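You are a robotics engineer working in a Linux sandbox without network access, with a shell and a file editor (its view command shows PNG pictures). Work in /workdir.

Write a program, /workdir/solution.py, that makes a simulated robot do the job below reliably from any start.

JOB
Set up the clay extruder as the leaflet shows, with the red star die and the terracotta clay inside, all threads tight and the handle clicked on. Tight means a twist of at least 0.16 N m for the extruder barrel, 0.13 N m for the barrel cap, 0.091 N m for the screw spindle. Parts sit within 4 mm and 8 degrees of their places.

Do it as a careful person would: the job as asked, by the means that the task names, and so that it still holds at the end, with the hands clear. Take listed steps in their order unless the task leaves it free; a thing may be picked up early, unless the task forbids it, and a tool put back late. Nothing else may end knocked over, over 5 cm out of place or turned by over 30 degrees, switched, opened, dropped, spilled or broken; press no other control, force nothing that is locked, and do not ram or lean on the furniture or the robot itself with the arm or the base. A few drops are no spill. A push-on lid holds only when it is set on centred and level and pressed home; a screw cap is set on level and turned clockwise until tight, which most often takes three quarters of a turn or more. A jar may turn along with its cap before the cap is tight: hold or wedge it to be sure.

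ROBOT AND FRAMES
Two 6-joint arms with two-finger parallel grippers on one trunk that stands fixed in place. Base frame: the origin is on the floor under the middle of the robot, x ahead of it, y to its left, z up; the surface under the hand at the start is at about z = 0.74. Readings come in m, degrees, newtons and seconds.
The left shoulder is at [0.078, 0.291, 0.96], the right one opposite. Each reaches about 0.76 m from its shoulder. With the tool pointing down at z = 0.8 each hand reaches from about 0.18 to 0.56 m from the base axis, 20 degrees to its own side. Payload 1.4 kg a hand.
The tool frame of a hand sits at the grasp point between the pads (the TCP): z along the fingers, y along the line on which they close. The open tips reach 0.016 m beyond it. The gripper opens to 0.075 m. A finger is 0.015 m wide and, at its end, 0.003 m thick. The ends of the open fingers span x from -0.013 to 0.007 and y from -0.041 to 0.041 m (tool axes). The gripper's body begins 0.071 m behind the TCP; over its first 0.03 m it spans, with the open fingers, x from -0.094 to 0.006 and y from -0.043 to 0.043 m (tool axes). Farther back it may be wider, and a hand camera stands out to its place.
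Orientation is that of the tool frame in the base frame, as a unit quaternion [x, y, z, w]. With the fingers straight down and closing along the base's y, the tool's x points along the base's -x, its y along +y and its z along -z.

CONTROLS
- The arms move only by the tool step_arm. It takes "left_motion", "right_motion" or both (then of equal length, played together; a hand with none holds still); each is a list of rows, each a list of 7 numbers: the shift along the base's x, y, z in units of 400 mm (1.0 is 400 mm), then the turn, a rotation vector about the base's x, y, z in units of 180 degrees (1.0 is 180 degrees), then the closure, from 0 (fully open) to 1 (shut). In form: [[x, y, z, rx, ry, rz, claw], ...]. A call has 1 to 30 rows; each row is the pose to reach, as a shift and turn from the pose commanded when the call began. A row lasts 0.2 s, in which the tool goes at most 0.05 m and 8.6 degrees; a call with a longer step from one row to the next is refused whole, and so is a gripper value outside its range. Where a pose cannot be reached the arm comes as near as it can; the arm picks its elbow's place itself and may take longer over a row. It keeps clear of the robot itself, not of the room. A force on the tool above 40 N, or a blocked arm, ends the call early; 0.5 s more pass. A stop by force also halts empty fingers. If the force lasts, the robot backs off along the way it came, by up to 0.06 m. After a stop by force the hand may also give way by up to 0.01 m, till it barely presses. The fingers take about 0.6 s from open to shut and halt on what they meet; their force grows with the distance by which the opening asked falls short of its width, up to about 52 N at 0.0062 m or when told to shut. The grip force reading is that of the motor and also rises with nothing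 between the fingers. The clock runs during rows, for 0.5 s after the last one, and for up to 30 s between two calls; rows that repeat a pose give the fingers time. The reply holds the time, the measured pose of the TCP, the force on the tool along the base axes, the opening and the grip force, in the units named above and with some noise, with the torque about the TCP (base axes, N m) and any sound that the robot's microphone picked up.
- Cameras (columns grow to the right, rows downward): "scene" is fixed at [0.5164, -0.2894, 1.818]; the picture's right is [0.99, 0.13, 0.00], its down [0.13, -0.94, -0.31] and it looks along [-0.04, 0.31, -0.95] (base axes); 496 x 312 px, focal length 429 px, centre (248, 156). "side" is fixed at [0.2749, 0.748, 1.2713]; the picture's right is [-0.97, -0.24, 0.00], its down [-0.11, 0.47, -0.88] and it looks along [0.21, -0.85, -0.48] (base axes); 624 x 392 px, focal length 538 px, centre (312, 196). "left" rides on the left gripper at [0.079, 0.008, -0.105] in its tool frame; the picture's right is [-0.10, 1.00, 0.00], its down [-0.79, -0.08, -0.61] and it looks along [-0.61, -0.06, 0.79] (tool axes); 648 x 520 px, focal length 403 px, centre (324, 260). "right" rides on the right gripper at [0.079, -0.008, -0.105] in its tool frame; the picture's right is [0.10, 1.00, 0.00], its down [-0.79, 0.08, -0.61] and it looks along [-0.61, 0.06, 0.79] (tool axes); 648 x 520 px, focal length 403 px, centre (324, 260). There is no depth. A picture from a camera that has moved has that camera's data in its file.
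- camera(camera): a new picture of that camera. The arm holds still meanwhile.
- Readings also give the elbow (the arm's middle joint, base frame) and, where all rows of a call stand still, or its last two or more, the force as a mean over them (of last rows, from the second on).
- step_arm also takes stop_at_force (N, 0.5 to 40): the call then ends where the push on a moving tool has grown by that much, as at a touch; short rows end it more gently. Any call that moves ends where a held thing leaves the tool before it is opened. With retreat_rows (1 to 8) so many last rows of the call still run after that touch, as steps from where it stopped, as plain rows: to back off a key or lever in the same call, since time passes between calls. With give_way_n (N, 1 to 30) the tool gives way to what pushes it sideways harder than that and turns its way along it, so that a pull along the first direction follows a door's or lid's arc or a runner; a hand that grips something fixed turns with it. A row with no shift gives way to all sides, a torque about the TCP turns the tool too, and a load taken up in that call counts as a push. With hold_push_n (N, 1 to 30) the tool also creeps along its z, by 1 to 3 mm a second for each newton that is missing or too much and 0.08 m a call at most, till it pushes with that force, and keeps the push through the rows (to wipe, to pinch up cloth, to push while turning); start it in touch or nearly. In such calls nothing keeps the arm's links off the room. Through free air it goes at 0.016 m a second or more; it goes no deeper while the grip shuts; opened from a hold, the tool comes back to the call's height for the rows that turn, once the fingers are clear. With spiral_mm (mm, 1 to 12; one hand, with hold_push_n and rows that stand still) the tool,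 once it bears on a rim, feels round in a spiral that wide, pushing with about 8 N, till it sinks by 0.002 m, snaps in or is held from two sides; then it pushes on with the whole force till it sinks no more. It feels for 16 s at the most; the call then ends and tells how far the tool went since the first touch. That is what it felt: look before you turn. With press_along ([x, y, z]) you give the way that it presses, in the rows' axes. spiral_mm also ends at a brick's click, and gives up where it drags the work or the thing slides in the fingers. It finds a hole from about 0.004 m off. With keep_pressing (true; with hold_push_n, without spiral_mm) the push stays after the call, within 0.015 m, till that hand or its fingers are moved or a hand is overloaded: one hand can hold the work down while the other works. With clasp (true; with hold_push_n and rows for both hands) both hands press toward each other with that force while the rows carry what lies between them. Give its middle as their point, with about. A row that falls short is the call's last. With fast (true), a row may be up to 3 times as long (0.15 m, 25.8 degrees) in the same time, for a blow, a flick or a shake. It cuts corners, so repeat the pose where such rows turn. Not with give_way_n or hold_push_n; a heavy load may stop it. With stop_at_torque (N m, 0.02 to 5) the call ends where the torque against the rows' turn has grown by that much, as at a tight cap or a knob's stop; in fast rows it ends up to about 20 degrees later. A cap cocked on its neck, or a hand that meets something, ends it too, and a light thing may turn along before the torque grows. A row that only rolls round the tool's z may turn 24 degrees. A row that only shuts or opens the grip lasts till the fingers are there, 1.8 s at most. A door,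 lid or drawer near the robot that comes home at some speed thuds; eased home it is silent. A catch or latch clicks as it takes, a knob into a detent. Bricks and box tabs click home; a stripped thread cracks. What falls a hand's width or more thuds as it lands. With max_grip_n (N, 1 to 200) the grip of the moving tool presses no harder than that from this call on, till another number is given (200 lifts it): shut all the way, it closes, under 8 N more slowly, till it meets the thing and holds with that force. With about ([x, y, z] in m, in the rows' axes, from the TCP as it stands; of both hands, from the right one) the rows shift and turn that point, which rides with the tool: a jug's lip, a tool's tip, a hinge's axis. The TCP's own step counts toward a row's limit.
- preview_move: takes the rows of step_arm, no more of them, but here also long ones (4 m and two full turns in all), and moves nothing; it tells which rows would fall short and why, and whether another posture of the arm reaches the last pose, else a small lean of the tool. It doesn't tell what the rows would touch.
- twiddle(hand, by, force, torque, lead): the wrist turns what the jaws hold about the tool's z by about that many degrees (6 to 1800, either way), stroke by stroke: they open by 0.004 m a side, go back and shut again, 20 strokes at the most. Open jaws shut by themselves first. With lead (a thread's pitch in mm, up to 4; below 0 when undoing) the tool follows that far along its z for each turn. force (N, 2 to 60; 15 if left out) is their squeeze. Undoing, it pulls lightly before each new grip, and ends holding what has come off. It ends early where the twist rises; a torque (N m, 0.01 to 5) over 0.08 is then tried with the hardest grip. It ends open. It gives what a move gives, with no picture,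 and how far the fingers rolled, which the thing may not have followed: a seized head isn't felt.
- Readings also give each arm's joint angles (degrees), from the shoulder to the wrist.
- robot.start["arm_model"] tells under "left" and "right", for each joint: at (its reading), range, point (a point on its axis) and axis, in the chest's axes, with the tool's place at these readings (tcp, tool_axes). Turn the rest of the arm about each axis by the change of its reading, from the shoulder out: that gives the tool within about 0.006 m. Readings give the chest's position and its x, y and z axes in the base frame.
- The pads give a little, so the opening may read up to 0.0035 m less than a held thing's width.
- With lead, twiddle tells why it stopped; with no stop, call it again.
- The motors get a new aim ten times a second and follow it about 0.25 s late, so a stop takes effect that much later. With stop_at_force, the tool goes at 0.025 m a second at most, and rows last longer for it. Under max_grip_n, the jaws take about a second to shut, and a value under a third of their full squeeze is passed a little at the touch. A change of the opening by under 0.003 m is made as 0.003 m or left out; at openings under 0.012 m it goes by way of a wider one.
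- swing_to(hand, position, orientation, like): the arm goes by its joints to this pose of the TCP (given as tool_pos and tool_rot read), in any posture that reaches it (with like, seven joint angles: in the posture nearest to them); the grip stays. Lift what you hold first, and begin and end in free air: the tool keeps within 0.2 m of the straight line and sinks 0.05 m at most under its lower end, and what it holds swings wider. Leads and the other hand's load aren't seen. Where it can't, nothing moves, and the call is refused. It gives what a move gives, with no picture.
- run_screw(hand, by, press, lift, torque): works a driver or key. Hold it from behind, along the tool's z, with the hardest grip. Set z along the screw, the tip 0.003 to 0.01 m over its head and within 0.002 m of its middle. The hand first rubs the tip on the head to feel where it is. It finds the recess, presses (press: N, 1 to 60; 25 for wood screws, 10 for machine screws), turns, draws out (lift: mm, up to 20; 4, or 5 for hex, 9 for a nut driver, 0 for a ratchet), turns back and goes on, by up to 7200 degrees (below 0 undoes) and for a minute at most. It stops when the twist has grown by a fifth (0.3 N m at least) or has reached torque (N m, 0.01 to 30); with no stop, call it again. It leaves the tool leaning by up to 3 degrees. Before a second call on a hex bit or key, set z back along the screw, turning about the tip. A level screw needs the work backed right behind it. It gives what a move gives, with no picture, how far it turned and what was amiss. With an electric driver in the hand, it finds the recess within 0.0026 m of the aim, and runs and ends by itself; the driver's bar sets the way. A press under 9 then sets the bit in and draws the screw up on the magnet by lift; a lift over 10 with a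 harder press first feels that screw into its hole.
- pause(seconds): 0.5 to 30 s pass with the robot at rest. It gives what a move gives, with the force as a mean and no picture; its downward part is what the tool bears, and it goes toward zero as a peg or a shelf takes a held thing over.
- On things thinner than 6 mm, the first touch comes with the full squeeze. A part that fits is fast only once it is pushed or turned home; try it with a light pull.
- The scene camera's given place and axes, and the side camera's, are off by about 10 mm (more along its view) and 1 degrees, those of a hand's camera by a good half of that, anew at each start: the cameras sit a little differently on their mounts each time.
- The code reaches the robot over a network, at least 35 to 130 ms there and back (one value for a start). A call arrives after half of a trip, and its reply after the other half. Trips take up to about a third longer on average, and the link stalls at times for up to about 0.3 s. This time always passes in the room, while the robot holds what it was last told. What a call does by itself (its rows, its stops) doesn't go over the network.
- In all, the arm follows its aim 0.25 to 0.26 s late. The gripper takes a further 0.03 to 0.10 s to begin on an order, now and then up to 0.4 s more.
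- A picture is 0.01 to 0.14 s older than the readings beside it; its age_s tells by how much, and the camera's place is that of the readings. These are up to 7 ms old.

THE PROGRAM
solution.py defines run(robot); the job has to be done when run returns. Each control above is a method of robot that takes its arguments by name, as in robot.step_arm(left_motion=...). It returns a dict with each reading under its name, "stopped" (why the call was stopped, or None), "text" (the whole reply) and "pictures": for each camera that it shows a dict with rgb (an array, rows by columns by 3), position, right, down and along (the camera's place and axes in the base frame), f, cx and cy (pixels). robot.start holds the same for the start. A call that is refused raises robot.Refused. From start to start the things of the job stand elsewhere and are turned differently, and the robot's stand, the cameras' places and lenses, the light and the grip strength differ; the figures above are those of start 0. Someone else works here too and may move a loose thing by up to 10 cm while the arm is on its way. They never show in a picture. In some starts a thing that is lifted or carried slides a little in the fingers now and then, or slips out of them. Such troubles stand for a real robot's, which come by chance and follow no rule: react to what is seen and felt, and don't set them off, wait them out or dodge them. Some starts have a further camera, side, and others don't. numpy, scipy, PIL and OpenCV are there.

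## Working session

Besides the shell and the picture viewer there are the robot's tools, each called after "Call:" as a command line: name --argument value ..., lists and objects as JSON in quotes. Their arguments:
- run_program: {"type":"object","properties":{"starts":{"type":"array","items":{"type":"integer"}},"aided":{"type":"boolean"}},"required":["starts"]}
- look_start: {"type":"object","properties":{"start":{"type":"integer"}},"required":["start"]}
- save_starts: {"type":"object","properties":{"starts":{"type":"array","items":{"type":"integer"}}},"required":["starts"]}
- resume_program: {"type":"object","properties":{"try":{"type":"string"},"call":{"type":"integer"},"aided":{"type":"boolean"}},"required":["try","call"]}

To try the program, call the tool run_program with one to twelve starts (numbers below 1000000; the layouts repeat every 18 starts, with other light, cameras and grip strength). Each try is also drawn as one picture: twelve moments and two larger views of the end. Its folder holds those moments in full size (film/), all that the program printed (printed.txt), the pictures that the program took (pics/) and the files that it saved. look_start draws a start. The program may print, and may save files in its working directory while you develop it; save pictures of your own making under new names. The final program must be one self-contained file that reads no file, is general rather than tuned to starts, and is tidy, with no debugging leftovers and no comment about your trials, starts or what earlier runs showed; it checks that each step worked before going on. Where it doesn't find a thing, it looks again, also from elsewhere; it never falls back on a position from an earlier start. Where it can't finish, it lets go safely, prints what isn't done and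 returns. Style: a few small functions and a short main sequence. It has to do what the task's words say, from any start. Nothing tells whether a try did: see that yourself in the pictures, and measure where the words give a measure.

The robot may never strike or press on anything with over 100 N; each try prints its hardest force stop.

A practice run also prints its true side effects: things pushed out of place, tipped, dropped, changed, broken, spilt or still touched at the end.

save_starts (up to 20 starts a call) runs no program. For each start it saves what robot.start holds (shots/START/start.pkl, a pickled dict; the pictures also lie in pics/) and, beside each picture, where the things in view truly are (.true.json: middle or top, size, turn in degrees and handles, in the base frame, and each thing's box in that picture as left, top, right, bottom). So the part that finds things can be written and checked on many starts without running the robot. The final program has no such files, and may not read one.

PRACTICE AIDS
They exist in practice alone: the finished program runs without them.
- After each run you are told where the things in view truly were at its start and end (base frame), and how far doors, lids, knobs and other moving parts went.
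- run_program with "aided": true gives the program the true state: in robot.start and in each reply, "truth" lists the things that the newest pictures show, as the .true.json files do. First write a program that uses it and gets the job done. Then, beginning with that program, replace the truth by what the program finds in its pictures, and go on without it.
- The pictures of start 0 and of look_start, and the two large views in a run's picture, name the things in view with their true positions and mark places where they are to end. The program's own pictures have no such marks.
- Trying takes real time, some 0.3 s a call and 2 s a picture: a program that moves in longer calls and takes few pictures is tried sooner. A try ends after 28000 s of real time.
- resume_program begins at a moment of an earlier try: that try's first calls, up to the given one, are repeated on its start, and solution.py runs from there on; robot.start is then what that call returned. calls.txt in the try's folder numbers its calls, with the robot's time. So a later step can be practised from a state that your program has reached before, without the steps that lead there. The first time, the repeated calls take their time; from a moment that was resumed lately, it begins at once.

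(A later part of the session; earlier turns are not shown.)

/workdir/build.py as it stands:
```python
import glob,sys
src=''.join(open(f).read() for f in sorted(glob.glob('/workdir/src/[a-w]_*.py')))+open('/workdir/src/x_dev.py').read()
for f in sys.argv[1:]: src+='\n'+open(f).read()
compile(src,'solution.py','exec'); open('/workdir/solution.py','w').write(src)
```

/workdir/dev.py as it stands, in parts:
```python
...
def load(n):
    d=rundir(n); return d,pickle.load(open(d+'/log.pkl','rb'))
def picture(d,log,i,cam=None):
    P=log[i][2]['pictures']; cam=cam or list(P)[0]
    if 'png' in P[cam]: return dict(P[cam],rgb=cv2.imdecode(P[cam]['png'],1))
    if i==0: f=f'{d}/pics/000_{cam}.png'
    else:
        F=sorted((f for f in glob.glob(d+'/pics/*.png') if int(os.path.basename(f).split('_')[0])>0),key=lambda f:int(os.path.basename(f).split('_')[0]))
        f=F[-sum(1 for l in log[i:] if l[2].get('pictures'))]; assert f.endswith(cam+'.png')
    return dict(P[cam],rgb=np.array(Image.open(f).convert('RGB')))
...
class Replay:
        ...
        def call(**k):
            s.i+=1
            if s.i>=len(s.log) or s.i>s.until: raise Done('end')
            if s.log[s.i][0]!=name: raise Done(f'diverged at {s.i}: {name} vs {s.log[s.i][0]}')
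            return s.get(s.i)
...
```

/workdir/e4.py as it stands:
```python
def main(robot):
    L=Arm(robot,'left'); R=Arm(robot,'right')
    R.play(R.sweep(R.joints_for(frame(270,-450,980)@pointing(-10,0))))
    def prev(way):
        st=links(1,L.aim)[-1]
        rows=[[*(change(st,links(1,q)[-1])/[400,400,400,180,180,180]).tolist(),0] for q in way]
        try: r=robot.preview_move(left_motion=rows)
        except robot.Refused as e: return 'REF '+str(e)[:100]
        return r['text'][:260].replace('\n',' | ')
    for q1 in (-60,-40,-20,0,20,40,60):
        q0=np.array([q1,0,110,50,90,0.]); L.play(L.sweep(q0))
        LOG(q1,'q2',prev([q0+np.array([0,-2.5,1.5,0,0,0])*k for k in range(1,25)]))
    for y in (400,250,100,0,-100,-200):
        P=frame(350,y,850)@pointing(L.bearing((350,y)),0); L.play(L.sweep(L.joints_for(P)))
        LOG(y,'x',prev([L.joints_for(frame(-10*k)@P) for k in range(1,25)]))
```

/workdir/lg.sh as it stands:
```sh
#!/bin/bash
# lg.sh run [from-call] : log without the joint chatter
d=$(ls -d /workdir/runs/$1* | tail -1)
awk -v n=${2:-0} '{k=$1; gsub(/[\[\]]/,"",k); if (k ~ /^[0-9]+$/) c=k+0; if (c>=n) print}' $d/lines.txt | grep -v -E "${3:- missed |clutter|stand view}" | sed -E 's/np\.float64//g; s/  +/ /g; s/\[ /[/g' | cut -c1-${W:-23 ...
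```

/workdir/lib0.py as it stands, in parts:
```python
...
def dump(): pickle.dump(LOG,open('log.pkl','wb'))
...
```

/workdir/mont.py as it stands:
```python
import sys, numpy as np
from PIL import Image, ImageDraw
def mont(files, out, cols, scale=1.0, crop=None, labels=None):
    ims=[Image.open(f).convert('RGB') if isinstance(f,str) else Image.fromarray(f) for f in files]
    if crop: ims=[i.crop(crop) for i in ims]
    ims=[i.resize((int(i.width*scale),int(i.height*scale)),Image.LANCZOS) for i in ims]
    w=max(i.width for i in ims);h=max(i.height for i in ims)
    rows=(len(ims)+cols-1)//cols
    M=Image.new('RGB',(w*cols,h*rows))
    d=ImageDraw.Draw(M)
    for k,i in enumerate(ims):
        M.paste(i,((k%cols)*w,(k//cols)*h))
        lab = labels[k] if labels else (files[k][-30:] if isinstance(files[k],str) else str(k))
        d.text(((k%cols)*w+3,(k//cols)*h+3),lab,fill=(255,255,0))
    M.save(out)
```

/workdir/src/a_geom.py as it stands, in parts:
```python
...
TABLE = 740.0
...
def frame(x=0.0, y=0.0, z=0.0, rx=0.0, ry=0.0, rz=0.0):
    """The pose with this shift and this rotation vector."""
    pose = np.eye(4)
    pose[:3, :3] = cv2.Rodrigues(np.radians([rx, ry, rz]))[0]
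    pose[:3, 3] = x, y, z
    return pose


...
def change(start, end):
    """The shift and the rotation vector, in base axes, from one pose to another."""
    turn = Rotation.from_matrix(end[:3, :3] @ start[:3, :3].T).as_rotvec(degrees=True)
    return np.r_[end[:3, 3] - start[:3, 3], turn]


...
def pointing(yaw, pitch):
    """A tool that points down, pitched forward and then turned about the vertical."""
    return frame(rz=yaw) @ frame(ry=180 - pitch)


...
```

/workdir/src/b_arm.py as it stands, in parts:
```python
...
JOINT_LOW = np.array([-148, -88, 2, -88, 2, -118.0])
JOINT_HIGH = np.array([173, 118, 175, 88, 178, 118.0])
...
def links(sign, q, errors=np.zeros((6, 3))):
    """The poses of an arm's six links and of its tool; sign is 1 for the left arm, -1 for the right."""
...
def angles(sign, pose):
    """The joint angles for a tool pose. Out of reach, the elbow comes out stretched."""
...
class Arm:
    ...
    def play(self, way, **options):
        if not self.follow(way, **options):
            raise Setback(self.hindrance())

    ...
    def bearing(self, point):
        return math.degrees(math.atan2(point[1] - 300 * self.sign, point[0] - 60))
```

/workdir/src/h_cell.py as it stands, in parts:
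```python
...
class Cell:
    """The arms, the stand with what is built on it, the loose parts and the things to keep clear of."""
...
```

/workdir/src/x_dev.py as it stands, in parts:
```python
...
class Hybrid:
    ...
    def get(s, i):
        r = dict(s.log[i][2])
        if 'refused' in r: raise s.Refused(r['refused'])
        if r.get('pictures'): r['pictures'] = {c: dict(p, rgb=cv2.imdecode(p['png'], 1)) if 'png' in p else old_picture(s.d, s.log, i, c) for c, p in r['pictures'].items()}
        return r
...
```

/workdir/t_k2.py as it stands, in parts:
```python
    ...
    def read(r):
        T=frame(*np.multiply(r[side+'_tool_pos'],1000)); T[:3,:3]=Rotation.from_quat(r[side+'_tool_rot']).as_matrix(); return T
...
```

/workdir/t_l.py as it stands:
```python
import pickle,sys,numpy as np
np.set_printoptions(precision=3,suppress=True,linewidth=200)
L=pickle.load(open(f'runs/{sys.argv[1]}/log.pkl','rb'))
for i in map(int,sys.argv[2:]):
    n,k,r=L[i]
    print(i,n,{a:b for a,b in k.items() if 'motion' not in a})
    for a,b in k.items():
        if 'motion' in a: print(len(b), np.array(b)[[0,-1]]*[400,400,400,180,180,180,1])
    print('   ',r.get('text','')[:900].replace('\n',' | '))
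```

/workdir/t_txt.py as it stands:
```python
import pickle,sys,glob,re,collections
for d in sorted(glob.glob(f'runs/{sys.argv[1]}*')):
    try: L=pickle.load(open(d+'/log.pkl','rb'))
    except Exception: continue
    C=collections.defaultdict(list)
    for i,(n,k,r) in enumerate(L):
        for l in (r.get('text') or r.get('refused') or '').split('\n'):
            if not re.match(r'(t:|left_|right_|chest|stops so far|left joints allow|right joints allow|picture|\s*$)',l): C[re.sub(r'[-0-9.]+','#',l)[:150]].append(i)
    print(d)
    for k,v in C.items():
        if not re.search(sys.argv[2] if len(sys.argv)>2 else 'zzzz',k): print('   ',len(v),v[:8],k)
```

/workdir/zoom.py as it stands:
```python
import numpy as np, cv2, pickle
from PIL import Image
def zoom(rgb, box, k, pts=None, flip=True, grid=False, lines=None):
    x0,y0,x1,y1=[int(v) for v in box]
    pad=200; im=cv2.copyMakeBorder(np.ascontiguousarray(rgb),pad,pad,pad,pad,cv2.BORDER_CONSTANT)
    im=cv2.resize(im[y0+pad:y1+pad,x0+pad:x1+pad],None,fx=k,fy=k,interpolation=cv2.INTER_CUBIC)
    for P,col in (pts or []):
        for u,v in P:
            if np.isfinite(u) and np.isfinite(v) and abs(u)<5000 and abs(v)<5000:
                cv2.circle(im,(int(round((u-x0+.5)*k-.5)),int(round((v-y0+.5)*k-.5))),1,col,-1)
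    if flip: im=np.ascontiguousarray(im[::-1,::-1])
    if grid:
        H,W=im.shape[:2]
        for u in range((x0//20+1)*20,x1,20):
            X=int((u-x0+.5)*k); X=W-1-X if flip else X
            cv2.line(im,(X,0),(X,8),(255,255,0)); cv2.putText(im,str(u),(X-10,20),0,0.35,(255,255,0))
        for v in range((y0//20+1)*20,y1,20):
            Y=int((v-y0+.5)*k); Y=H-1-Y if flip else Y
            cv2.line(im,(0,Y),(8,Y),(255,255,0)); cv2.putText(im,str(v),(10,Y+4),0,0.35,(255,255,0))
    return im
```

```bash
cd /workdir; cat > t_pic.py <<'EOF'
"""t_pic.py run call... : montage of the pictures at these calls"""
exec(open('dev.py').read())
ims=[]
for a in sys.argv[1:]:
    if not a.isdigit(): d,log=load(a); continue
    p=picture(d,log,int(a)); ims.append(zoom(p['rgb'],(0,0,648,520),1,[],flip=True).resize((486,390)))
mont(ims,'o.png',3)
EOF
python3 t_pic.py 028_start124 103 109 112 113 115 116 127; python3 t_l.py runs/028_start124 110 114 117 121 122 123 125 126 128 2>&1 | cut -c1-260 | head -60
```

```text
Traceback (most recent call last):
  File "/workdir/t_l.py", line 3, in <module>
    L=pickle.load(open(f'runs/{sys.argv[1]}/log.pkl','rb'))
                  ~~~~^^^^^^^^^^^^^^^^^^^^^^^^^^^^^^^^^^^^
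FileNotFoundError: [Errno 2] No such file or directory: 'runs/runs/028_start124/log.pkl'Traceback (most recent call last):
  File "/workdir/t_pic.py", line 7, in <module>
    mont(ims,'o.png',3)
    ~~~~^^^^^^^^^^^^^^^
  File "/workdir/mont.py", line 4, in mont
    ims=[Image.open(f).convert('RGB') if isinstance(f,str) else Image.fromarray(f) for f in files]
                                                                ~~~~~~~~~~~~~~~^^^
    arr = obj.__array_interface__
          ^^^^^^^^^^^^^^^^^^^^^^^
AttributeError: 'NoneType' object has no attribute '__array_interface__'
```

View /workdir/o.png

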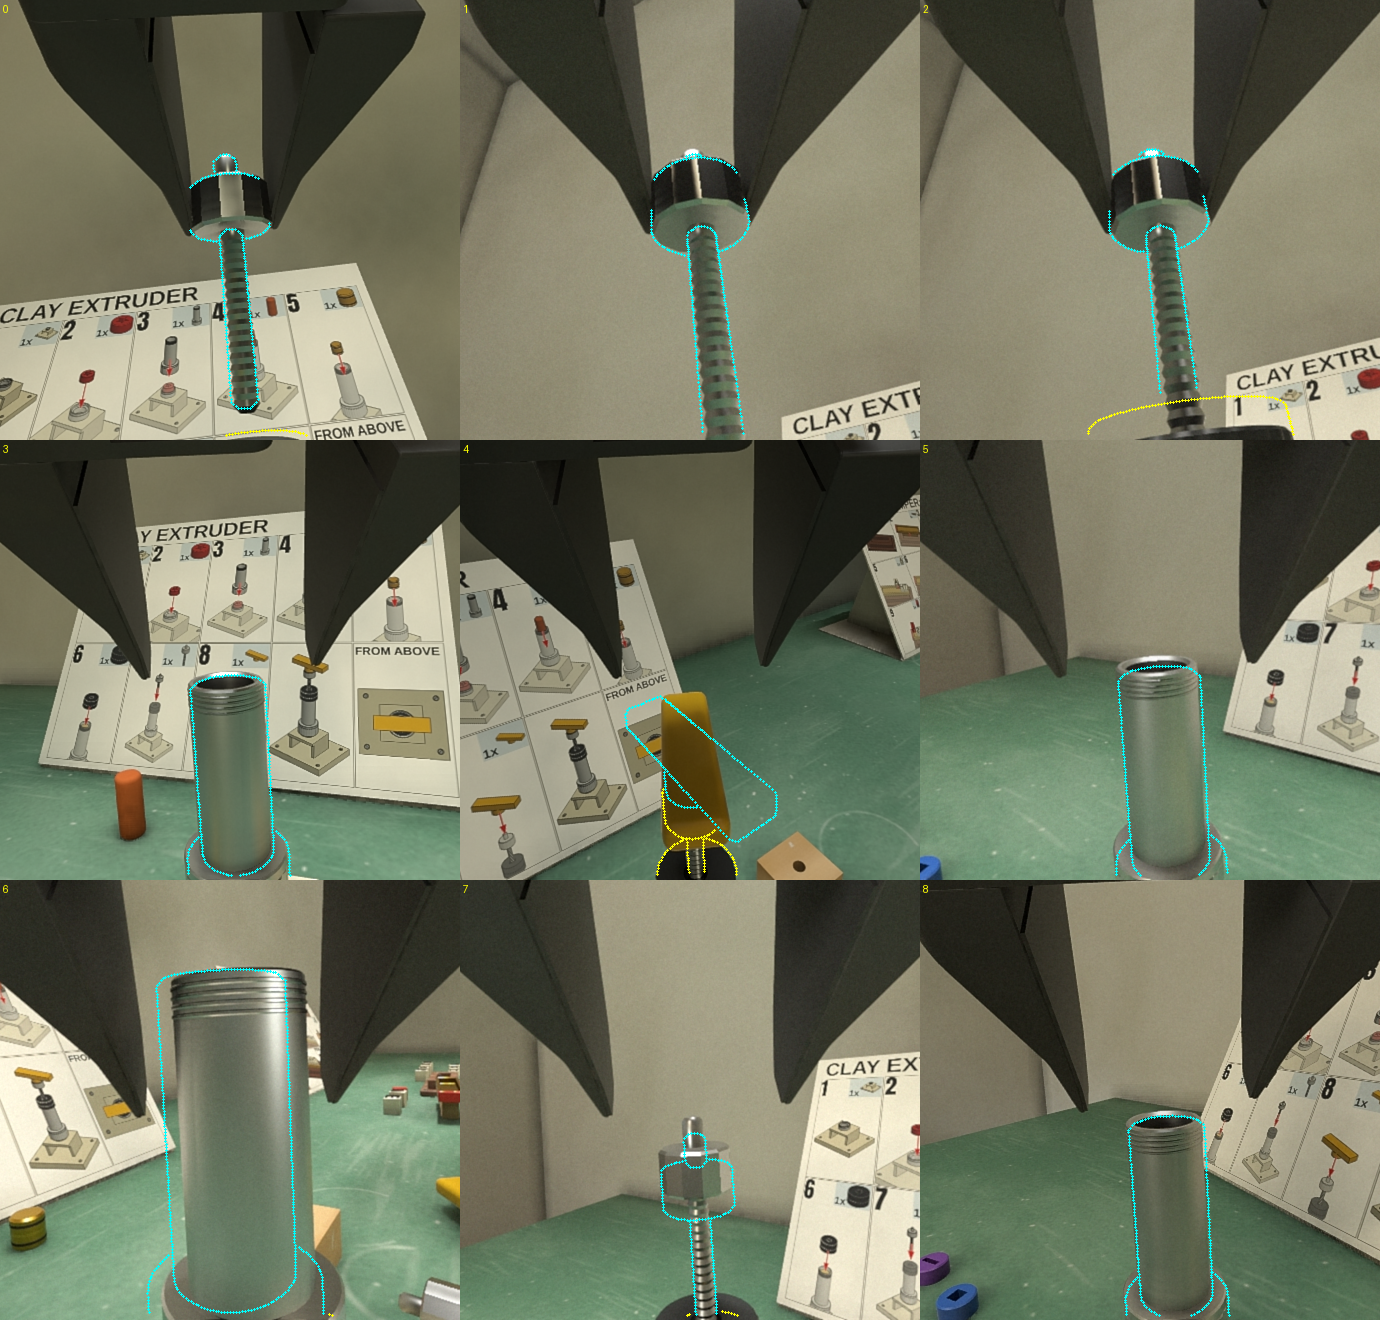

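```bash
cd /workdir; cat t_l.py; sed -i 's/ims.append(zoom.*/ims.append(cv2.resize(p["rgb"][::-1,::-1],(486,390),interpolation=cv2.INTER_AREA))/' t_pic.py; python3 t_pic.py 028_start124 103 109 112 113 115 127; python3 t_l.py 028_start124 110 114 117 121 122 123 125 126 128 2>&1 | cut -c1-260 | head -60
```

```text
import pickle,sys,numpy as np
np.set_printoptions(precision=3,suppress=True,linewidth=200)
L=pickle.load(open(f'runs/{sys.argv[1]}/log.pkl','rb'))
for i in map(int,sys.argv[2:]):
    n,k,r=L[i]
    print(i,n,{a:b for a,b in k.items() if 'motion' not in a})
    for a,b in k.items():
        if 'motion' in a: print(len(b), np.array(b)[[0,-1]]*[400,400,400,180,180,180,1])
    print('   ',r.get('text','')[:900].replace('\n',' | '))
110 step_arm {}
28 [[   4.732    5.23     8.425    0.651   -2.306   -0.05     1.   ]
 [  24.595 -334.163   92.924   34.414  -89.827  -20.033    1.   ]]
    t: 247.5 | left_tool_pos: [0.4922, 0.0495, 0.8931] | left_tool_rot: [-0.049, 0.691, -0.003, 0.721] | left_force: [0.2, -0.5, -2.3] | left_moment: [0.02, 0.01, -0.03] | left_finger_gap: 0.0293 | left_gripper_force: 42.9 | left_joint angles: [44.3, 41.5, 0.0
114 step_arm {}
5 [[ -1.128  -3.361 -13.667   1.687   1.131  -0.219   1.   ]
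 [ -1.421  -0.603 -11.915  -0.184  -0.655   0.173   1.   ]]
    t: 254.9 | left_tool_pos: [0.492, 0.0489, 0.8864] | left_tool_rot: [-0.057, 0.687, -0.003, 0.724] | left_force: [-0.2, 0.6, 0.4] | left_moment: [0.06, 0.06, -0.04] | left_finger_gap: 0.0293 | left_gripper_force: 42.3 | left_joint angles: [44.6, 43.8, 0.0, 
117 step_arm {}
5 [[ -1.374   0.513 -13.607   0.734   1.851  -0.077   1.   ]
 [  1.151  -1.376  -1.259  -1.614   0.019  -0.059   1.   ]]
    t: 258.9 | left_tool_pos: [0.4927, 0.0481, 0.8861] | left_tool_rot: [-0.067, 0.686, -0.012, 0.724] | left_force: [-1.1, 1.5, 1.8] | left_moment: [0.06, 0.07, -0.01] | left_finger_gap: 0.0293 | left_gripper_force: 43.1 | left_joint angles: [44.5, 43.9, 0.0,
121 step_arm {}
5 [[ 0.285 -0.28   3.356 -0.714 -0.728 -0.     1.   ]
 [ 0.003  0.051  0.699 -0.255 -0.05  -0.084  1.   ]]
    t: 265.2 | left_tool_pos: [0.4939, 0.0488, 0.8865] | left_tool_rot: [-0.072, 0.685, -0.018, 0.724] | left_force: [-0.8, -0.1, -1.2] | left_moment: [-0.03, 0.01, 0.01] | left_finger_gap: 0.0293 | left_gripper_force: 43.6 | left_joint angles: [44.3, 43.9, 0.
122 step_arm {}
5 [[ -1.418   1.389 -12.816   1.1     1.123  -0.      1.   ]
 [ -2.549   2.497 -21.672   1.863   1.902  -0.      1.   ]]
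    t: 266.8 | left_tool_pos: [0.492, 0.0495, 0.8744] | left_tool_rot: [-0.069, 0.69, -0.014, 0.721] | left_force: [-2.0, 2.6, 4.9] | left_moment: [-0.02, 0.07, 0.02] | left_finger_gap: 0.0293 | left_gripper_force: 43.5 | left_joint angles: [44.4, 45.8, 0.0, 1
123 step_arm {}
8 [[-1.138  1.103 -4.478  0.558  0.565 -0.005  1.   ]
 [-3.868 -3.554  1.389  0.888 -2.957  0.319  1.   ]]
    t: 268.7 | left_tool_pos: [0.4913, 0.0455, 0.8722] | left_tool_rot: [-0.06, 0.691, -0.013, 0.72] | left_force: [-2.6, 4.0, 4.8] | left_moment: [-0.06, 0.05, 0.07] | left_finger_gap: 0.0293 | left_gripper_force: 42.9 | left_joint angles: [44.8, 46.3, 0.0, 1
125 step_arm {}
7 [[-2.417 -0.984 -2.225 -0.883 -0.825  0.189  1.   ]
 [ 1.66  -0.854 35.03  -0.55  -0.856  0.179  1.   ]]
    t: 271.4 | left_tool_pos: [0.4882, 0.0468, 0.8754] | left_tool_rot: [-0.055, 0.71, -0.006, 0.702] | left_force: [3.5, -1.9, -9.3] | left_moment: [-0.59, -0.09, 0.04] | left_finger_gap: 0.0293 | left_gripper_force: 44.2 | left_joint angles: [44.8, 42.2, 0.0
126 step_arm {}
24 [[ -6.766   0.302 -19.637   0.596   3.301   0.146   1.   ]
 [-18.485 339.683 -90.516 -32.151  85.821  20.327   1.   ]]
    t: 293.1 | left_tool_pos: [0.4665, 0.3894, 0.8112] | left_tool_rot: [-0.346, 0.938, -0.019, 0.012] | left_force: [-2.4, -0.3, -1.6] | left_moment: [0.06, 0.04, -0.06] | left_finger_gap: 0.0286 | left_gripper_force: 39.9 | left_joint angles: [-15.8, 46.9, 0
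128 step_arm {}
8 [[ -8.566   4.27   -8.778  -0.994   2.309  -0.611   1.   ]
 [  1.732   1.028 -40.4   -12.901  17.206  -1.059   1.   ]]
    t: 295.4 | left_tool_pos: [0.5001, 0.3924, 0.7729] | left_tool_rot: [-0.331, 0.936, -0.084, -0.084] | left_force: [-21.0, -7.5, 2.7] | left_moment: [0.53, -1.36, -0.06] | left_finger_gap: 0.0288 | left_gripper_force: 39.8 | left_joint angles: [-17.5, 75.7,
```

View /workdir/o.png

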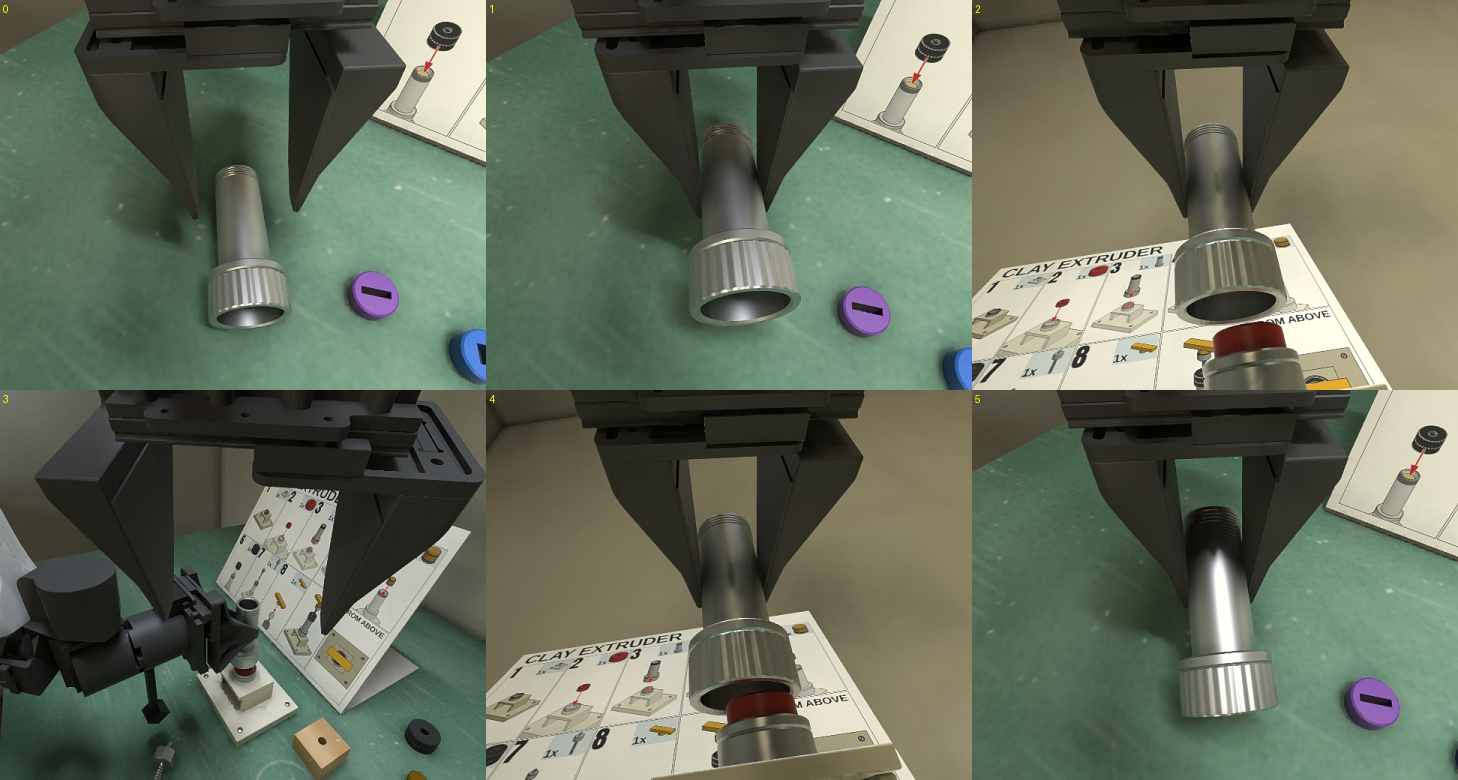

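```bash
cd /workdir; python3 - <<'EOF'
exec(open('dev.py').read())
d,log=load('028_start124')
for i in (107,110,114,117,118,119,120,121,122,123,124,125):
    r=log[i][2]; print(i,log[i][0],np.delete(r['left_joint angles'],2),r['left_force'],r['left_moment'])
print(log[0][2]['arm_model']['left'])
S=pickle.load(open(d+'/ck_barrel_held.pkl','rb')); a=S['arms'][0]; print(a['zero'],a['leads'],a['errors'].round(1))
d,log=load('028_start114')
for i in (107,109,110,112,114):
    r=log[i][2]; print(i,log[i][0],np.delete(r['left_joint angles'],2),r['left_tool_pos'],r['left_tool_rot'],r['left_elbow'])
S=pickle.load(open(d+'/ck_die.pkl','rb')); a=S['arms'][0]; print(a['zero'])
EOF
grep -h "PICK" runs/028*/lines.txt | grep -E "barrel|spindle" | cut -c1-110; grep -c "" runs/028*/printed.txt | head -1; python3 t_txt.py 028 2>&1 | tail -30 | cut -c1-250
```

```text
107 step_arm [-15.3  53.2  77.1  50.3  86.5  25.3] [-5.5, -1.3, 0.0] [0.0, -0.04, 0.0]
110 step_arm [ 44.3  41.5 128.7 -83.6 137.9   1.8] [0.2, -0.5, -2.3] [0.02, 0.01, -0.03]
114 step_arm [ 44.6  43.8 127.9 -86.  139.    1.8] [-0.2, 0.6, 0.4] [0.06, 0.06, -0.04]
117 step_arm [ 44.5  43.9 127.9 -86.1 138.9   3.3] [-1.1, 1.5, 1.8] [0.06, 0.07, -0.01]
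118 step_arm [ 44.6  43.8 127.9 -86.  139.    3.9] [-1.7, 2.7, 0.3] [-0.05, -0.02, -0.08]
119 step_arm [ 44.4  44.  127.9 -86.1 138.9   3.8] [-0.6, 1.3, 1.3] [0.06, 0.09, 0.03]
120 step_arm [ 44.4  43.9 127.9 -86.1 139.    4.2] [-2.6, 2.9, 1.1] [-0.05, -0.01, -0.05]
121 step_arm [ 44.3  43.9 127.9 -86.1 138.9   4.2] [-0.8, -0.1, -1.2] [-0.03, 0.01, 0.01]
122 step_arm [ 44.4  45.8 127.9 -87.1 138.9   4.2] [-2.0, 2.6, 4.9] [-0.02, 0.07, 0.02]
123 step_arm [ 44.8  46.3 127.4 -86.9 138.7   3.6] [-2.6, 4.0, 4.8] [-0.06, 0.05, 0.07]
124 swing_to [ 44.7  46.2 127.4 -86.8 138.5   3.6] [0.5, -0.6, -0.4] [-0.06, 0.08, 0.0]
125 step_arm [ 44.8  42.2 128.5 -79.4 138.6   6. ] [3.5, -1.9, -9.3] [-0.59, -0.09, 0.04]
{'at': [-28.84, 5.64, 0.0, 97.67, 77.25, 90.41, -28.24], 'range': [[-148.0, 173.0], [-88.0, 118.0], [0.0, 0.0], [2.0, 175.0], [-88.0, 88.0], [2.0, 178.0], [-118.0, 118.0]], 'point': [[0.06, 0.3, -0.0409], [0.0775, 0.3096, 0.0], [0.0775, 0.3096, 0.0], [0.1003, 0.3221, 0.2627], [0.3212, 0.4438, 0.2647], [0.3552, 0.4625, 0.1903], [0.3201, 0.4435, 0.1554]], 'axis': [[0.0, 0.0, -1.0], [-0.4823, 0.876, 0.0], [0.0, 0.0, 0.0], [-0.4823, 0.876, 0.0], [-0.4823, 0.876, 0.0], [0.876, 0.4823, -0.0098], [0.0121, -0.0016, 0.9999]], 'slides': [False, False, False, False, False, False, False], 'tcp': [0.2746, 0.4433, 0.0249], 'tool_axes': [[-0.9999, -0.0104, 0.0121], [-0.0104, 0.9999, 0.0017], [-0.0121, 0.0016, -0.9999]]}
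[-0.02  0.61 -0.35  3.57  1.61 -3.32] [[ 0.52  1.62  0.28  1.36  0.87  0.53]
 [-0.59 -1.71 -1.29 -0.63 -0.91 -0.75]] [[ 3.5 -1.3 -1.5]
 [ 0.5  0.  -0.4]
 [ 2.3  0.   3.5]
 [ 2.8  0.   2.1]
 [-0.8  0.  -1.7]
 [ 0.3 -0.6 -1.7]]
107 step_arm [ 71.8  46.4  96.   50.5 128.  -65.1] [0.2966, 0.0098, 0.8125] [0.887, 0.311, 0.329, -0.088] [0.126, 0.099, 1.1421]
109 step_arm [ 71.8  49.3  97.4  46.4 128.2 -65.6] [0.2954, 0.0131, 0.789] [0.889, 0.305, 0.33, -0.091] [0.129, 0.091, 1.1319]
110 step_arm [ 71.8  49.4  97.9  45.1 128.2 -66.4] [0.2961, 0.0118, 0.7863] [0.89, 0.302, 0.33, -0.087] [0.129, 0.091, 1.1319]
112 step_arm [ 72.6  49.2  96.8  47.1 128.1 -65.4] [0.2916, 0.0083, 0.7915] [0.89, 0.301, 0.331, -0.088] [0.1262, 0.09, 1.1321]
114 step_arm [ 72.4  42.6  95.4  55.2 128.  -65.7] [0.2931, 0.0085, 0.8407] [0.89, 0.301, 0.329, -0.09] [0.1201, 0.1102, 1.154]
[-0.02  0.16 -0.01  1.1  -0.57 -2.27]
[88] PICK barrel left 0.7 120 Hold(x=0, z=56, width=30, twist=35) 47 t 178.6
[106] PICK barrel left 0.93 55 Hold(x=0, z=56, width=30, twist=35) 47 t 233.7
[85] PICK barrel left 0.95 60 Hold(x=0, z=56, width=30, twist=35) 47 t 175.1
[83] PICK barrel left 0.92 55 Hold(x=0, z=56, width=30, twist=35) 47 t 170.9
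[86] PICK barrel left 0.98 130 Hold(x=0, z=56, width=30, twist=35) 47 t 183.2
[108] PICK barrel left 0.94 55 Hold(x=0, z=56, width=30, twist=35) 47 t 238.0
[406] PICK spindle left 0.34 135 Hold(x=0, z=15, width=7.6, twist=50) 40 t 893.1
[424] PICK spindle left 0.94 60 Hold(x=0, z=59, width=26, twist=20) 43 t 951.5
[87] PICK barrel left 1.0 130 Hold(x=0, z=56, width=30, twist=35) 47 t 179.8
[104] PICK barrel left 0.93 60 Hold(x=0, z=56, width=30, twist=35) 47 t 231.4
[85] PICK barrel left 0.62 135 Hold(x=0, z=56, width=30, twist=35) 56 t 171.2
[102] PICK barrel left 0.93 75 Hold(x=0, z=56, width=30, twist=35) 47 t 214.8
[381] PICK spindle left 0.99 -75 Hold(x=0, z=59, width=26, twist=20) 43 t 820.5
[399] PICK spindle left 0.92 50 Hold(x=0, z=59, width=26, twist=20) 43 t 863.3
[85] PICK barrel left 0.7 -50 Hold(x=0, z=56, width=30, twist=35) 56 t 175.4
[103] PICK barrel left 0.92 55 Hold(x=0, z=56, width=30, twist=35) 47 t 230.3
[88] PICK barrel left 0.93 60 Hold(x=0, z=56, width=30, twist=35) 47 t 176.7
[419] PICK spindle right 0.94 -120 Hold(x=0, z=59, width=26, twist=20) 43 t 716.0
[441] PICK spindle left 0.95 90 Hold(x=0, z=59, width=26, twist=20) 43 t 906.7
[110] PICK barrel left 0.4 140 Hold(x=0, z=78, width=30, twist=35) 56 t 233.2
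[127] PICK barrel left 0.92 75 Hold(x=0, z=56, width=30, twist=35) 47 t 280.1
[414] PICK spindle right 0.99 90 Hold(x=0, z=59, width=26, twist=20) 43 t 741.9
[458] PICK spindle left 0.92 75 Hold(x=0, z=59, width=26, twist=20) 43 t 1000.1
[89] PICK barrel left 0.92 75 Hold(x=0, z=56, width=30, twist=35) 47 t 184.9
[371] PICK spindle left 1.0 -75 Hold(x=0, z=59, width=26, twist=20) 43 t 806.9
[388] PICK spindle left 0.92 50 Hold(x=0, z=59, width=26, twist=20) 43 t 849.1
[100] PICK barrel left 0.94 90 Hold(x=0, z=56, width=30, twist=35) 47 t 196.6
[111] PICK barrel left 1.0 120 Hold(x=0, z=56, width=30, twist=35) 47 t 235.9
[132] PICK barrel left 0.93 60 Hold(x=0, z=56, width=30, twist=35) 47 t 285.9
runs/028_start114/printed.txt:12
    42 [4, 6, 8, 10, 12, 14, 16, 18] taken
    13 [109, 112, 114, 117, 119, 121, 123, 125] left hand out of reach, approached as far as the arm can: row # (row #: the arm would meet the robot's body; short by # m and # degrees)
runs/028_start115
    136 [4, 6, 8, 10, 12, 14, 16, 18] taken
runs/028_start116
    135 [4, 6, 8, 10, 12, 14, 16, 18] taken
runs/028_start117
    137 [4, 6, 8, 10, 12, 14, 16, 18] taken
    1 [609] heard: snap
runs/028_start118
    140 [4, 6, 8, 10, 12, 14, 16, 18] taken
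runs/028_start119
    127 [4, 6, 8, 10, 12, 14, 16, 18] taken
    1 [557] heard: snap
runs/028_start120
    140 [4, 6, 8, 10, 12, 14, 16, 18] taken
runs/028_start121
    180 [4, 6, 8, 10, 12, 14, 16, 18] taken
runs/028_start122
    150 [4, 6, 8, 10, 12, 14, 16, 18] taken
    1 [616] heard: snap
runs/028_start123
    127 [4, 6, 8, 10, 12, 14, 16, 18] taken
    1 [568] heard: snap
runs/028_start124
    48 [4, 6, 8, 10, 12, 14, 16, 18] taken
    2 [123, 128] left hand out of reach, approached as far as the arm can: row # (row #: joint # at its end (# is at the shoulder); short by # m and # degrees)
    1 [135] stopped in row # (left hand): the force on the tool passed its limit at # N (the readings are from after the stop); the commanded pose is now the meas
runs/028_start125
    150 [4, 6, 8, 10, 12, 14, 16, 18] taken
```

```bash
cd /workdir; export OMP_NUM_THREADS=1; (nohup python3 collect.py 028_start124 028_start121 028_start115 028_start122 028_start117 028_start119 028_start123 028_start116 028_start118 028_start120 028_start125 028_start114 > /tmp/collect.out 2>&1 &) ; cat pv.py | head -30; grep -l preview_move *.py; ls runs | head -60 | tr '\n' ' '; W=200 ./lg.sh 028_start121 436 'clutter|stand view|confirm|missed|settle ' | head -60
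```

```text
# pv.py run call:x0,y0,x1,y1 ... : crops of logged pictures
from dev import *
d,log=load(sys.argv[1]); ims=[]; labs=[]
for a in sys.argv[2:]:
    i,_,b=a.partition(':'); p=picture(d,log,int(i)); b=[int(x) for x in b.split(',')] if b else (0,0,*p['rgb'].shape[1::-1])
    ims.append(zoom(p['rgb'],b,620/max(b[2]-b[0],b[3]-b[1]),flip=False,grid=True)); labs.append(i)
mont(ims,'v/a.png',2,labels=labs)
e4.py
002_start0 003_start0 004_start0 004_start2 004_start9 005_start9 006_start9 007_start4 007_start6 008_start4 008_start6 009_start8 010_start1 010_start8 011_start8 012_start1 013_start8 014_start8 015_start8 016_start8 017_start8 018_start8 019_start26 019_start8 020_start8 021_start8 022_start8 023_start8 025_start0 025_start1 025_start10 025_start11 025_start2 025_start3 025_start4 025_start5 025_start6 025_start7 025_start8 025_start9 026_start12 026_start13 026_start14 026_start15 026_start16 026_start17 027_start108 027_start109 027_start110 027_start111 027_start112 027_start113 028_start114 028_start115 028_start116 028_start117 028_start118 028_start119 028_start120 028_start121 [438] laid [0.7 -0.2 -5.2 0.4 0.2 0.1] [-1.6, -2.4, 1.6]
[441] TRUTH spindle [366. 6. 753.] -149.0 90 model [351.9 -7.8 751.8]
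[441] PICK spindle left 0.95 90 Hold(x=0, z=59, width=26, twist=20) 43 t 906.7
[444] TRUTH spindle [366. 6. 753.] -149.0 90 model [355.2 -8.4 755.1]
[444] pregrasp [3.4 -0.5 3.3 0. 0. -0.1]
[447] miss [-0. -1.2 0.1 -0.4 -0.5 -1.4]
[448] gap 25.4
[450] fit spindle [0.71, 0.35, 0.59, 0.8, 0.71, 0.39, 0.4, 0.67] [1.1 0.4 0.6 0.6 0.4 -0.7]
[450] TRUTH spindle [365. 7. 792.] -148.0 91 model [353.2 -6.8 795.6]
[450] CHECKPOINT spindle_held 450 t 982.7
[454] fit tower [0.46, 0.35, 0.38, 0.44, 0.71, 0.38, 0.62] [7. -0.4 -1.3 -0. 0. 0.1]
[454] fit spindle [0.82] [4.3 -0.3 0.6 0. -2.5 -0.1]
[454] both [0.74 0.8 0.5 0.93] part [-1.2 2.7 173.4 -2.3 -1.9] tower [510.3 135.6 739. ]
[454] TRUTH spindle [-1.5 2. 173.5] -120.0 3 stand [513. 150.] -90.0
[457] fit tower [0.97] [-2.7 -0.7 -1.3 -0. -0. -0. ]
[457] both [0.77 1. 0.94 0.96] part [1.8 -0.5 171.1 1.6 -0.2] tower [507.3 134.8 737.7]
[457] TRUTH spindle [2.5 -1. 170.5] -121.0 2 stand [513. 150.] -90.0
[458] settled [0.6 -1.1 170. 1.1 0.8 14.9]
[459] sunk [-0.1 -0.6 159.4 1.8 0.4 15.4] [-4.2, 2.0, 4.2]
[460] landed [-0.4 -2.2 158. -0.4 0.3 14.9] [-0.3, -0.3, 6.3]
[462] fit tower [0.37, 0.13, 0.4, 0.14, 0.53, 0.26, 0.35] [0.3 -0.8 -2.3 -0. -0. -0. ]
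[462] both [0.87 0.87 0.49 0.93] part [-1.5 -2.1 160.5 0.4 0.7] tower [507.6 134. 735. ]
[462] TRUTH spindle [-0.5 0. 160.5] -120.0 0 stand [513. 150.] -90.0
[463] first [-1. 1.1 159.8 -0.1 0.6 -55.8] [-10.6, 1.8, 4.4] [-0.33, -0.07, 0.0]
[469] fit tower [0.3, 0.57, 0.43, 0.48, 0.4, 0.22, 0.4] [-0.8 0.8 2.1 -0. -0. -0. ]
[469] both [0.49 0.57 0.8 0.92] part [-0.5 -4.2 159.9 0.1 0.3] tower [506.6 138.8 739.1]
[469] TRUTH spindle [-0.5 0. 159.5] 169.0 0 stand [513. 150.] -90.0
[469] SETBACK the spindle is not in its place
[495] stand [(np.float32(0.76), array([505., 138.]), 0), (np.float32(0.74), array([500., 141.]), 0), (np.float32(0.45), array([803., 263.]), -6), (np.float32(0.29), array([812., 243.]), 0)]
[495] find handle [(0.69, 686, 117)]
[495] find spindle [(0.25, 822, 320), (0.13, 499, -153), (0.12, 483, -268), (0.1, 493, -195), (0.08, 821, 558)]
[495] CHECKPOINT survey495 495 t 1110.5
[495] SETBACK the spindle is not to be seen
[515] stand [(np.float32(0.77), array([504., 138.]), 0), (np.float32(0.76), array([501., 139.]), 0), (np.float32(0.28), array([790., -35.]), -6), (np.float32(0.26), array([793., -24.]), 0)]
[515] find handle [(0.71, 695, 110)]
[515] find spindle [(0.37, 821, 332), (0.25, 487, 205), (0.17, 541, -36), (0.14, 440, 21), (0.12, 551, -105)]
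[515] CHECKPOINT survey515 515 t 1150.0
[515] SETBACK there is no way to take the spindle
[535] stand [(np.float32(0.78), array([505., 138.]), 0), (np.float32(0.72), array([504., 136.]), 0), (np.float32(0.3), array([817., 260.]), 0), (np.float32(0.24), array([797., 68.]), 0)]
[535] find handle [(0.74, 694, 109)]
[535] find spindle [(0.17, 495, -102), (0.16, 427, 0), (0.15, 490, -198), (0.15, 443, 17), (0.04, 759, 421)]
[535] CHECKPOINT survey535 535 t 1197.1
[535] SETBACK the spindle is not to be seen
[555] stand [(np.float32(0.76), array([500., 139.]), 0), (np.float32(0.75), array([505., 138.]), 0), (np.float32(0.34), array([810., 244.]), -6), (np.float32(0.33), array([805., 248.]), -6)]
[555] find handle [(0.71, 688, 116)]
[555] find spindle [(0.35, 822, 318), (0.11, 498, -150), (0.1, 804, 489), (0.09, 492, -176), (0.04, 436, 394)]
[555] CHECKPOINT survey555 555 t 1235.5
[555] SETBACK there is no way to take the spindle
[575] stand [(np.float32(0.78), array([505., 140.]), 0), (np.float32(0.75), array([505., 138.]), 0), (np.float32(0.26), array([795., -41.]), -6), (np.float32(0.25), array([795., -20.]), 0)]
[575] find handle [(0.73, 696, 109)]
[575] find spindle [(0.37, 823, 321), (0.19, 539, -35), (0.18, 773, 379), (0.13, 552, -105), (0.12, 443, 19)]
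[575] CHECKPOINT survey575 575 t 1281.0
[575] SETBACK there is no way to take the spindle
[595] stand [(np.float32(0.79), array([505., 138.]), 0), (np.float32(0.76), array([505., 138.]), 0), (np.float32(0.25), array([817., 265.]), 0), (np.float32(0.18), array([799., -73.]), -12)]
[595] find handle [(0.73, 689, 114)]
[595] find spindle [(0.16, 441, 16), (0.16, 491, -202), (0.15, 486, -107), (0.15, 539, -193), (0.14, 427, 0)]
[595] CHECKPOINT survey595 595 t 1326.3
[595] SETBACK the spindle is not to be seen
[615] stand [(np.float32(0.77), array([500., 139.]), 0), (np.float32(0.74), array([504., 135.]), 0), (np.float32(0.32), array([809., 243.]), -6), (np.float32(0.32), array([807., 247.]), -6)]
[615] find handle [(0.72, 689, 114)]
```

```bash
cd /workdir; grep -n -B3 -A8 preview_move e4.py | cut -c1-220 | head -50; python3 - <<'EOF'
import pickle,glob
for f in sorted(glob.glob('runs/0[01]*/log.pkl'))[:30]:
    try: L=pickle.load(open(f,'rb'))
    except Exception as e: continue
    P=[l for l in L if l[0]=='preview_move']
    if P:
        print(f,len(P))
        for l in P[:40:8]: print('   ',l[2].get('text',l[2])[:300])
EOF
```

```text
4-    def prev(way):
5-        st=links(1,L.aim)[-1]
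6-        rows=[[*(change(st,links(1,q)[-1])/[400,400,400,180,180,180]).tolist(),0] for q in way]
7:        try: r=robot.preview_move(left_motion=rows)
8-        except robot.Refused as e: return 'REF '+str(e)[:100]
9-        return r['text'][:260].replace('\n',' | ')
10-    for q1 in (-60,-40,-20,0,20,40,60):
11-        q0=np.array([q1,0,110,50,90,0.]); L.play(L.sweep(q0))
12-        LOG(q1,'q2',prev([q0+np.array([0,-2.5,1.5,0,0,0])*k for k in range(1,25)]))
13-    for y in (400,250,100,0,-100,-200):
14-        P=frame(350,y,850)@pointing(L.bearing((350,y)),0); L.play(L.sweep(L.joints_for(P)))
15-        LOG(y,'x',prev([L.joints_for(frame(-10*k)@P) for k in range(1,25)]))Traceback (most recent call last):
  File "<stdin>", line 5, in <module>
KeyError: 0
```

View /workdir/runs/028_start114/film.png

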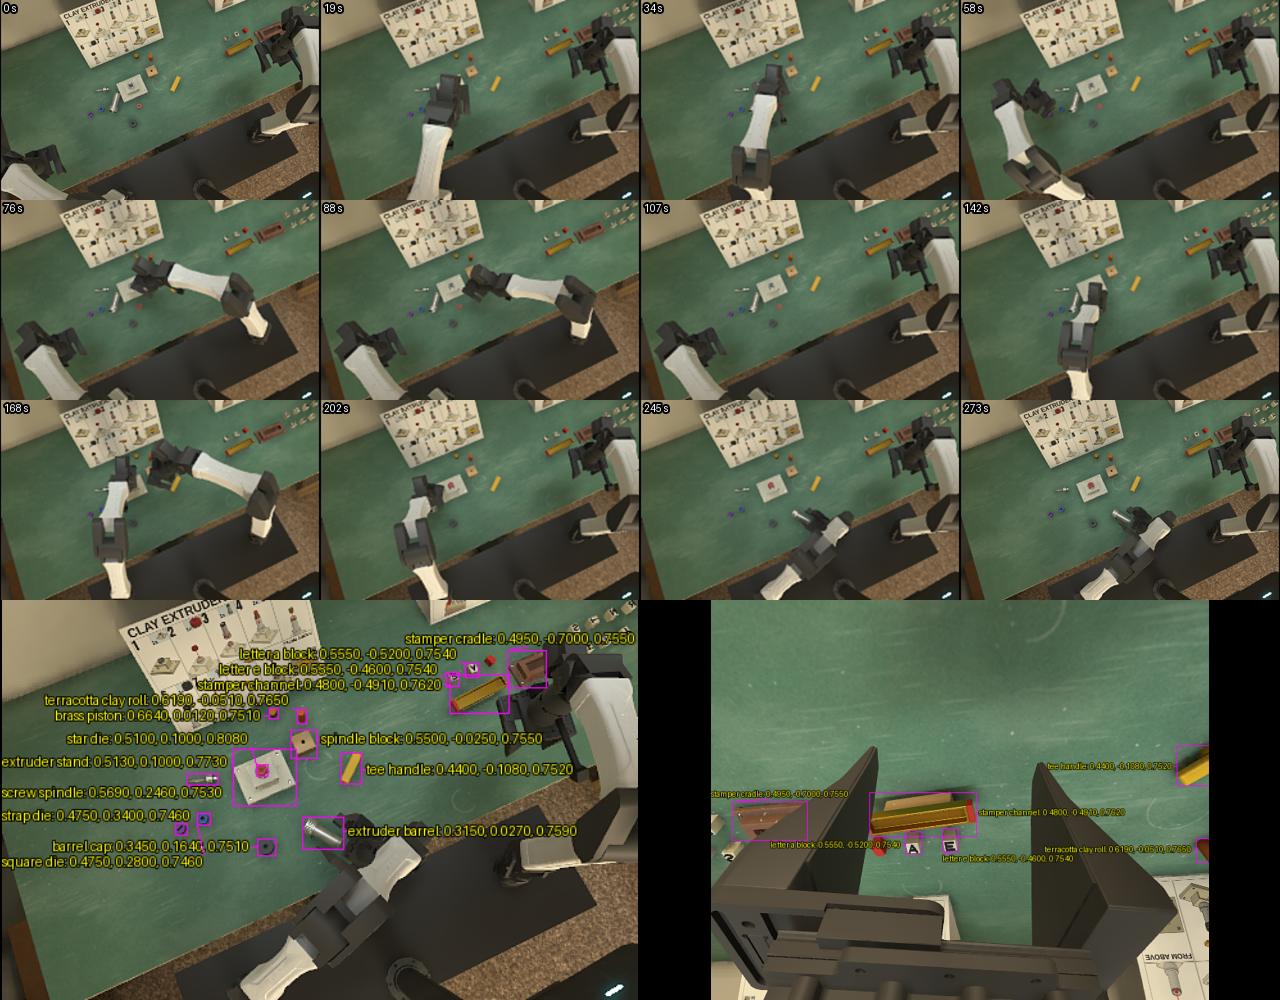

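```bash
cd /workdir; cat > m9.py <<'EOF'
def main(robot):
    cell=Cell(robot); rng=np.random.default_rng(1); out=[]
    for A in (cell.left,cell.right):
        A.play([A.home]); s=A.sign; st=links(s,A.aim)[-1]; n=0
        while n<(700 if s>0 else 200):
            x,y,z=rng.uniform(230,380),s*rng.uniform(-220,450),TABLE+rng.choice([12,30,60,120,200])
            P=frame(x,y,z,rz=A.bearing((x,y))+rng.uniform(-120,120))@frame(rx=rng.uniform(-15,15))@pointing(0,rng.uniform(-50,70))
            q=angles(s,P)
            if (q<JOINT_LOW+3).any() or (q>JOINT_HIGH-3).any() or q[2]<22 or norm(change(links(s,q)[-1],P))>.1: continue
            n+=1; up=angles(s,frame(40,0,60)@P)
            way=list(np.linspace(A.aim,up,9)[1:])+[(up+q)/2,q]
            rows=[[*(change(st,links(s,k)[-1])/[400,400,400,180,180,180]).tolist(),0] for k in way]
            try: t=robot.preview_move(**{A.side+'_motion':rows})['text']
            except robot.Refused as e: t='REF '+str(e)
            out.append((s,q,t))
    pickle.dump(out,open('probe.pkl','wb'))
EOF
python3 build.py e5.py m9.py; cat /tmp/collect.out
```

```text
(no output)
```

Call:
run_program --starts '[114]' --aided true

```text
start 114: the program ran to its end; ended at 62 s after 902 calls; force stops 0; side effects: none; picture: runs/029_start114/film.png
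truly, at the start (base frame, m): star die middle [0.412, 0.103, 0.746], turned 171.0 degrees; terracotta clay roll middle [0.619, -0.051, 0.765], turned 127.0 degrees; brass piston middle [0.664, 0.012, 0.751], turned 144.0 degrees; extruder barrel middle [0.476, 0.205, 0.759], turned -35.0 degrees; barrel cap middle [0.345, 0.164, 0.751], turned 82.0 degrees; screw spindle middle [0.569, 0.246, 0.753], turned 72.0 degrees; tee handle middle [0.44, -0.108, 0.752], turned -50.0 degrees; stamper channel middle [0.48, -0.491, 0.762], turned -86.0 degrees; strap die middle [0.475, 0.34, 0.746], turned -70.0 degrees; letter e block middle [0.555, -0.46, 0.754], turned -90.0 degrees; letter a block middle [0.555, -0.52, 0.754], turned 86.0 degrees; square die middle [0.475, 0.28, 0.746], turned -70.0 degrees; stamper cradle middle [0.495, -0.7, 0.755], turned -90.0 degrees
truly, at the end (base frame, m): star die middle [0.412, 0.103, 0.746], turned 171.0 degrees; terracotta clay roll middle [0.619, -0.051, 0.765], turned 127.0 degrees; brass piston middle [0.664, 0.012, 0.751], turned 144.0 degrees; extruder barrel middle [0.476, 0.205, 0.759], turned -35.0 degrees; barrel cap middle [0.345, 0.164, 0.751], turned 82.0 degrees; screw spindle middle [0.569, 0.246, 0.753], turned 72.0 degrees; tee handle middle [0.44, -0.108, 0.752], turned -50.0 degrees; strap die middle [0.475, 0.34, 0.746], turned -70.0 degrees; stamper channel middle [0.48, -0.491, 0.762], turned -86.0 degrees; square die middle [0.475, 0.28, 0.746], turned -70.0 degrees; letter e block middle [0.555, -0.46, 0.754], turned -90.0 degrees; letter a block middle [0.555, -0.52, 0.754], turned 86.0 degrees; stamper cradle middle [0.495, -0.7, 0.755], turned -90.0 degrees; extruder stand middle [0.512, 0.1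, 0.773], turned -90.0 degrees
```

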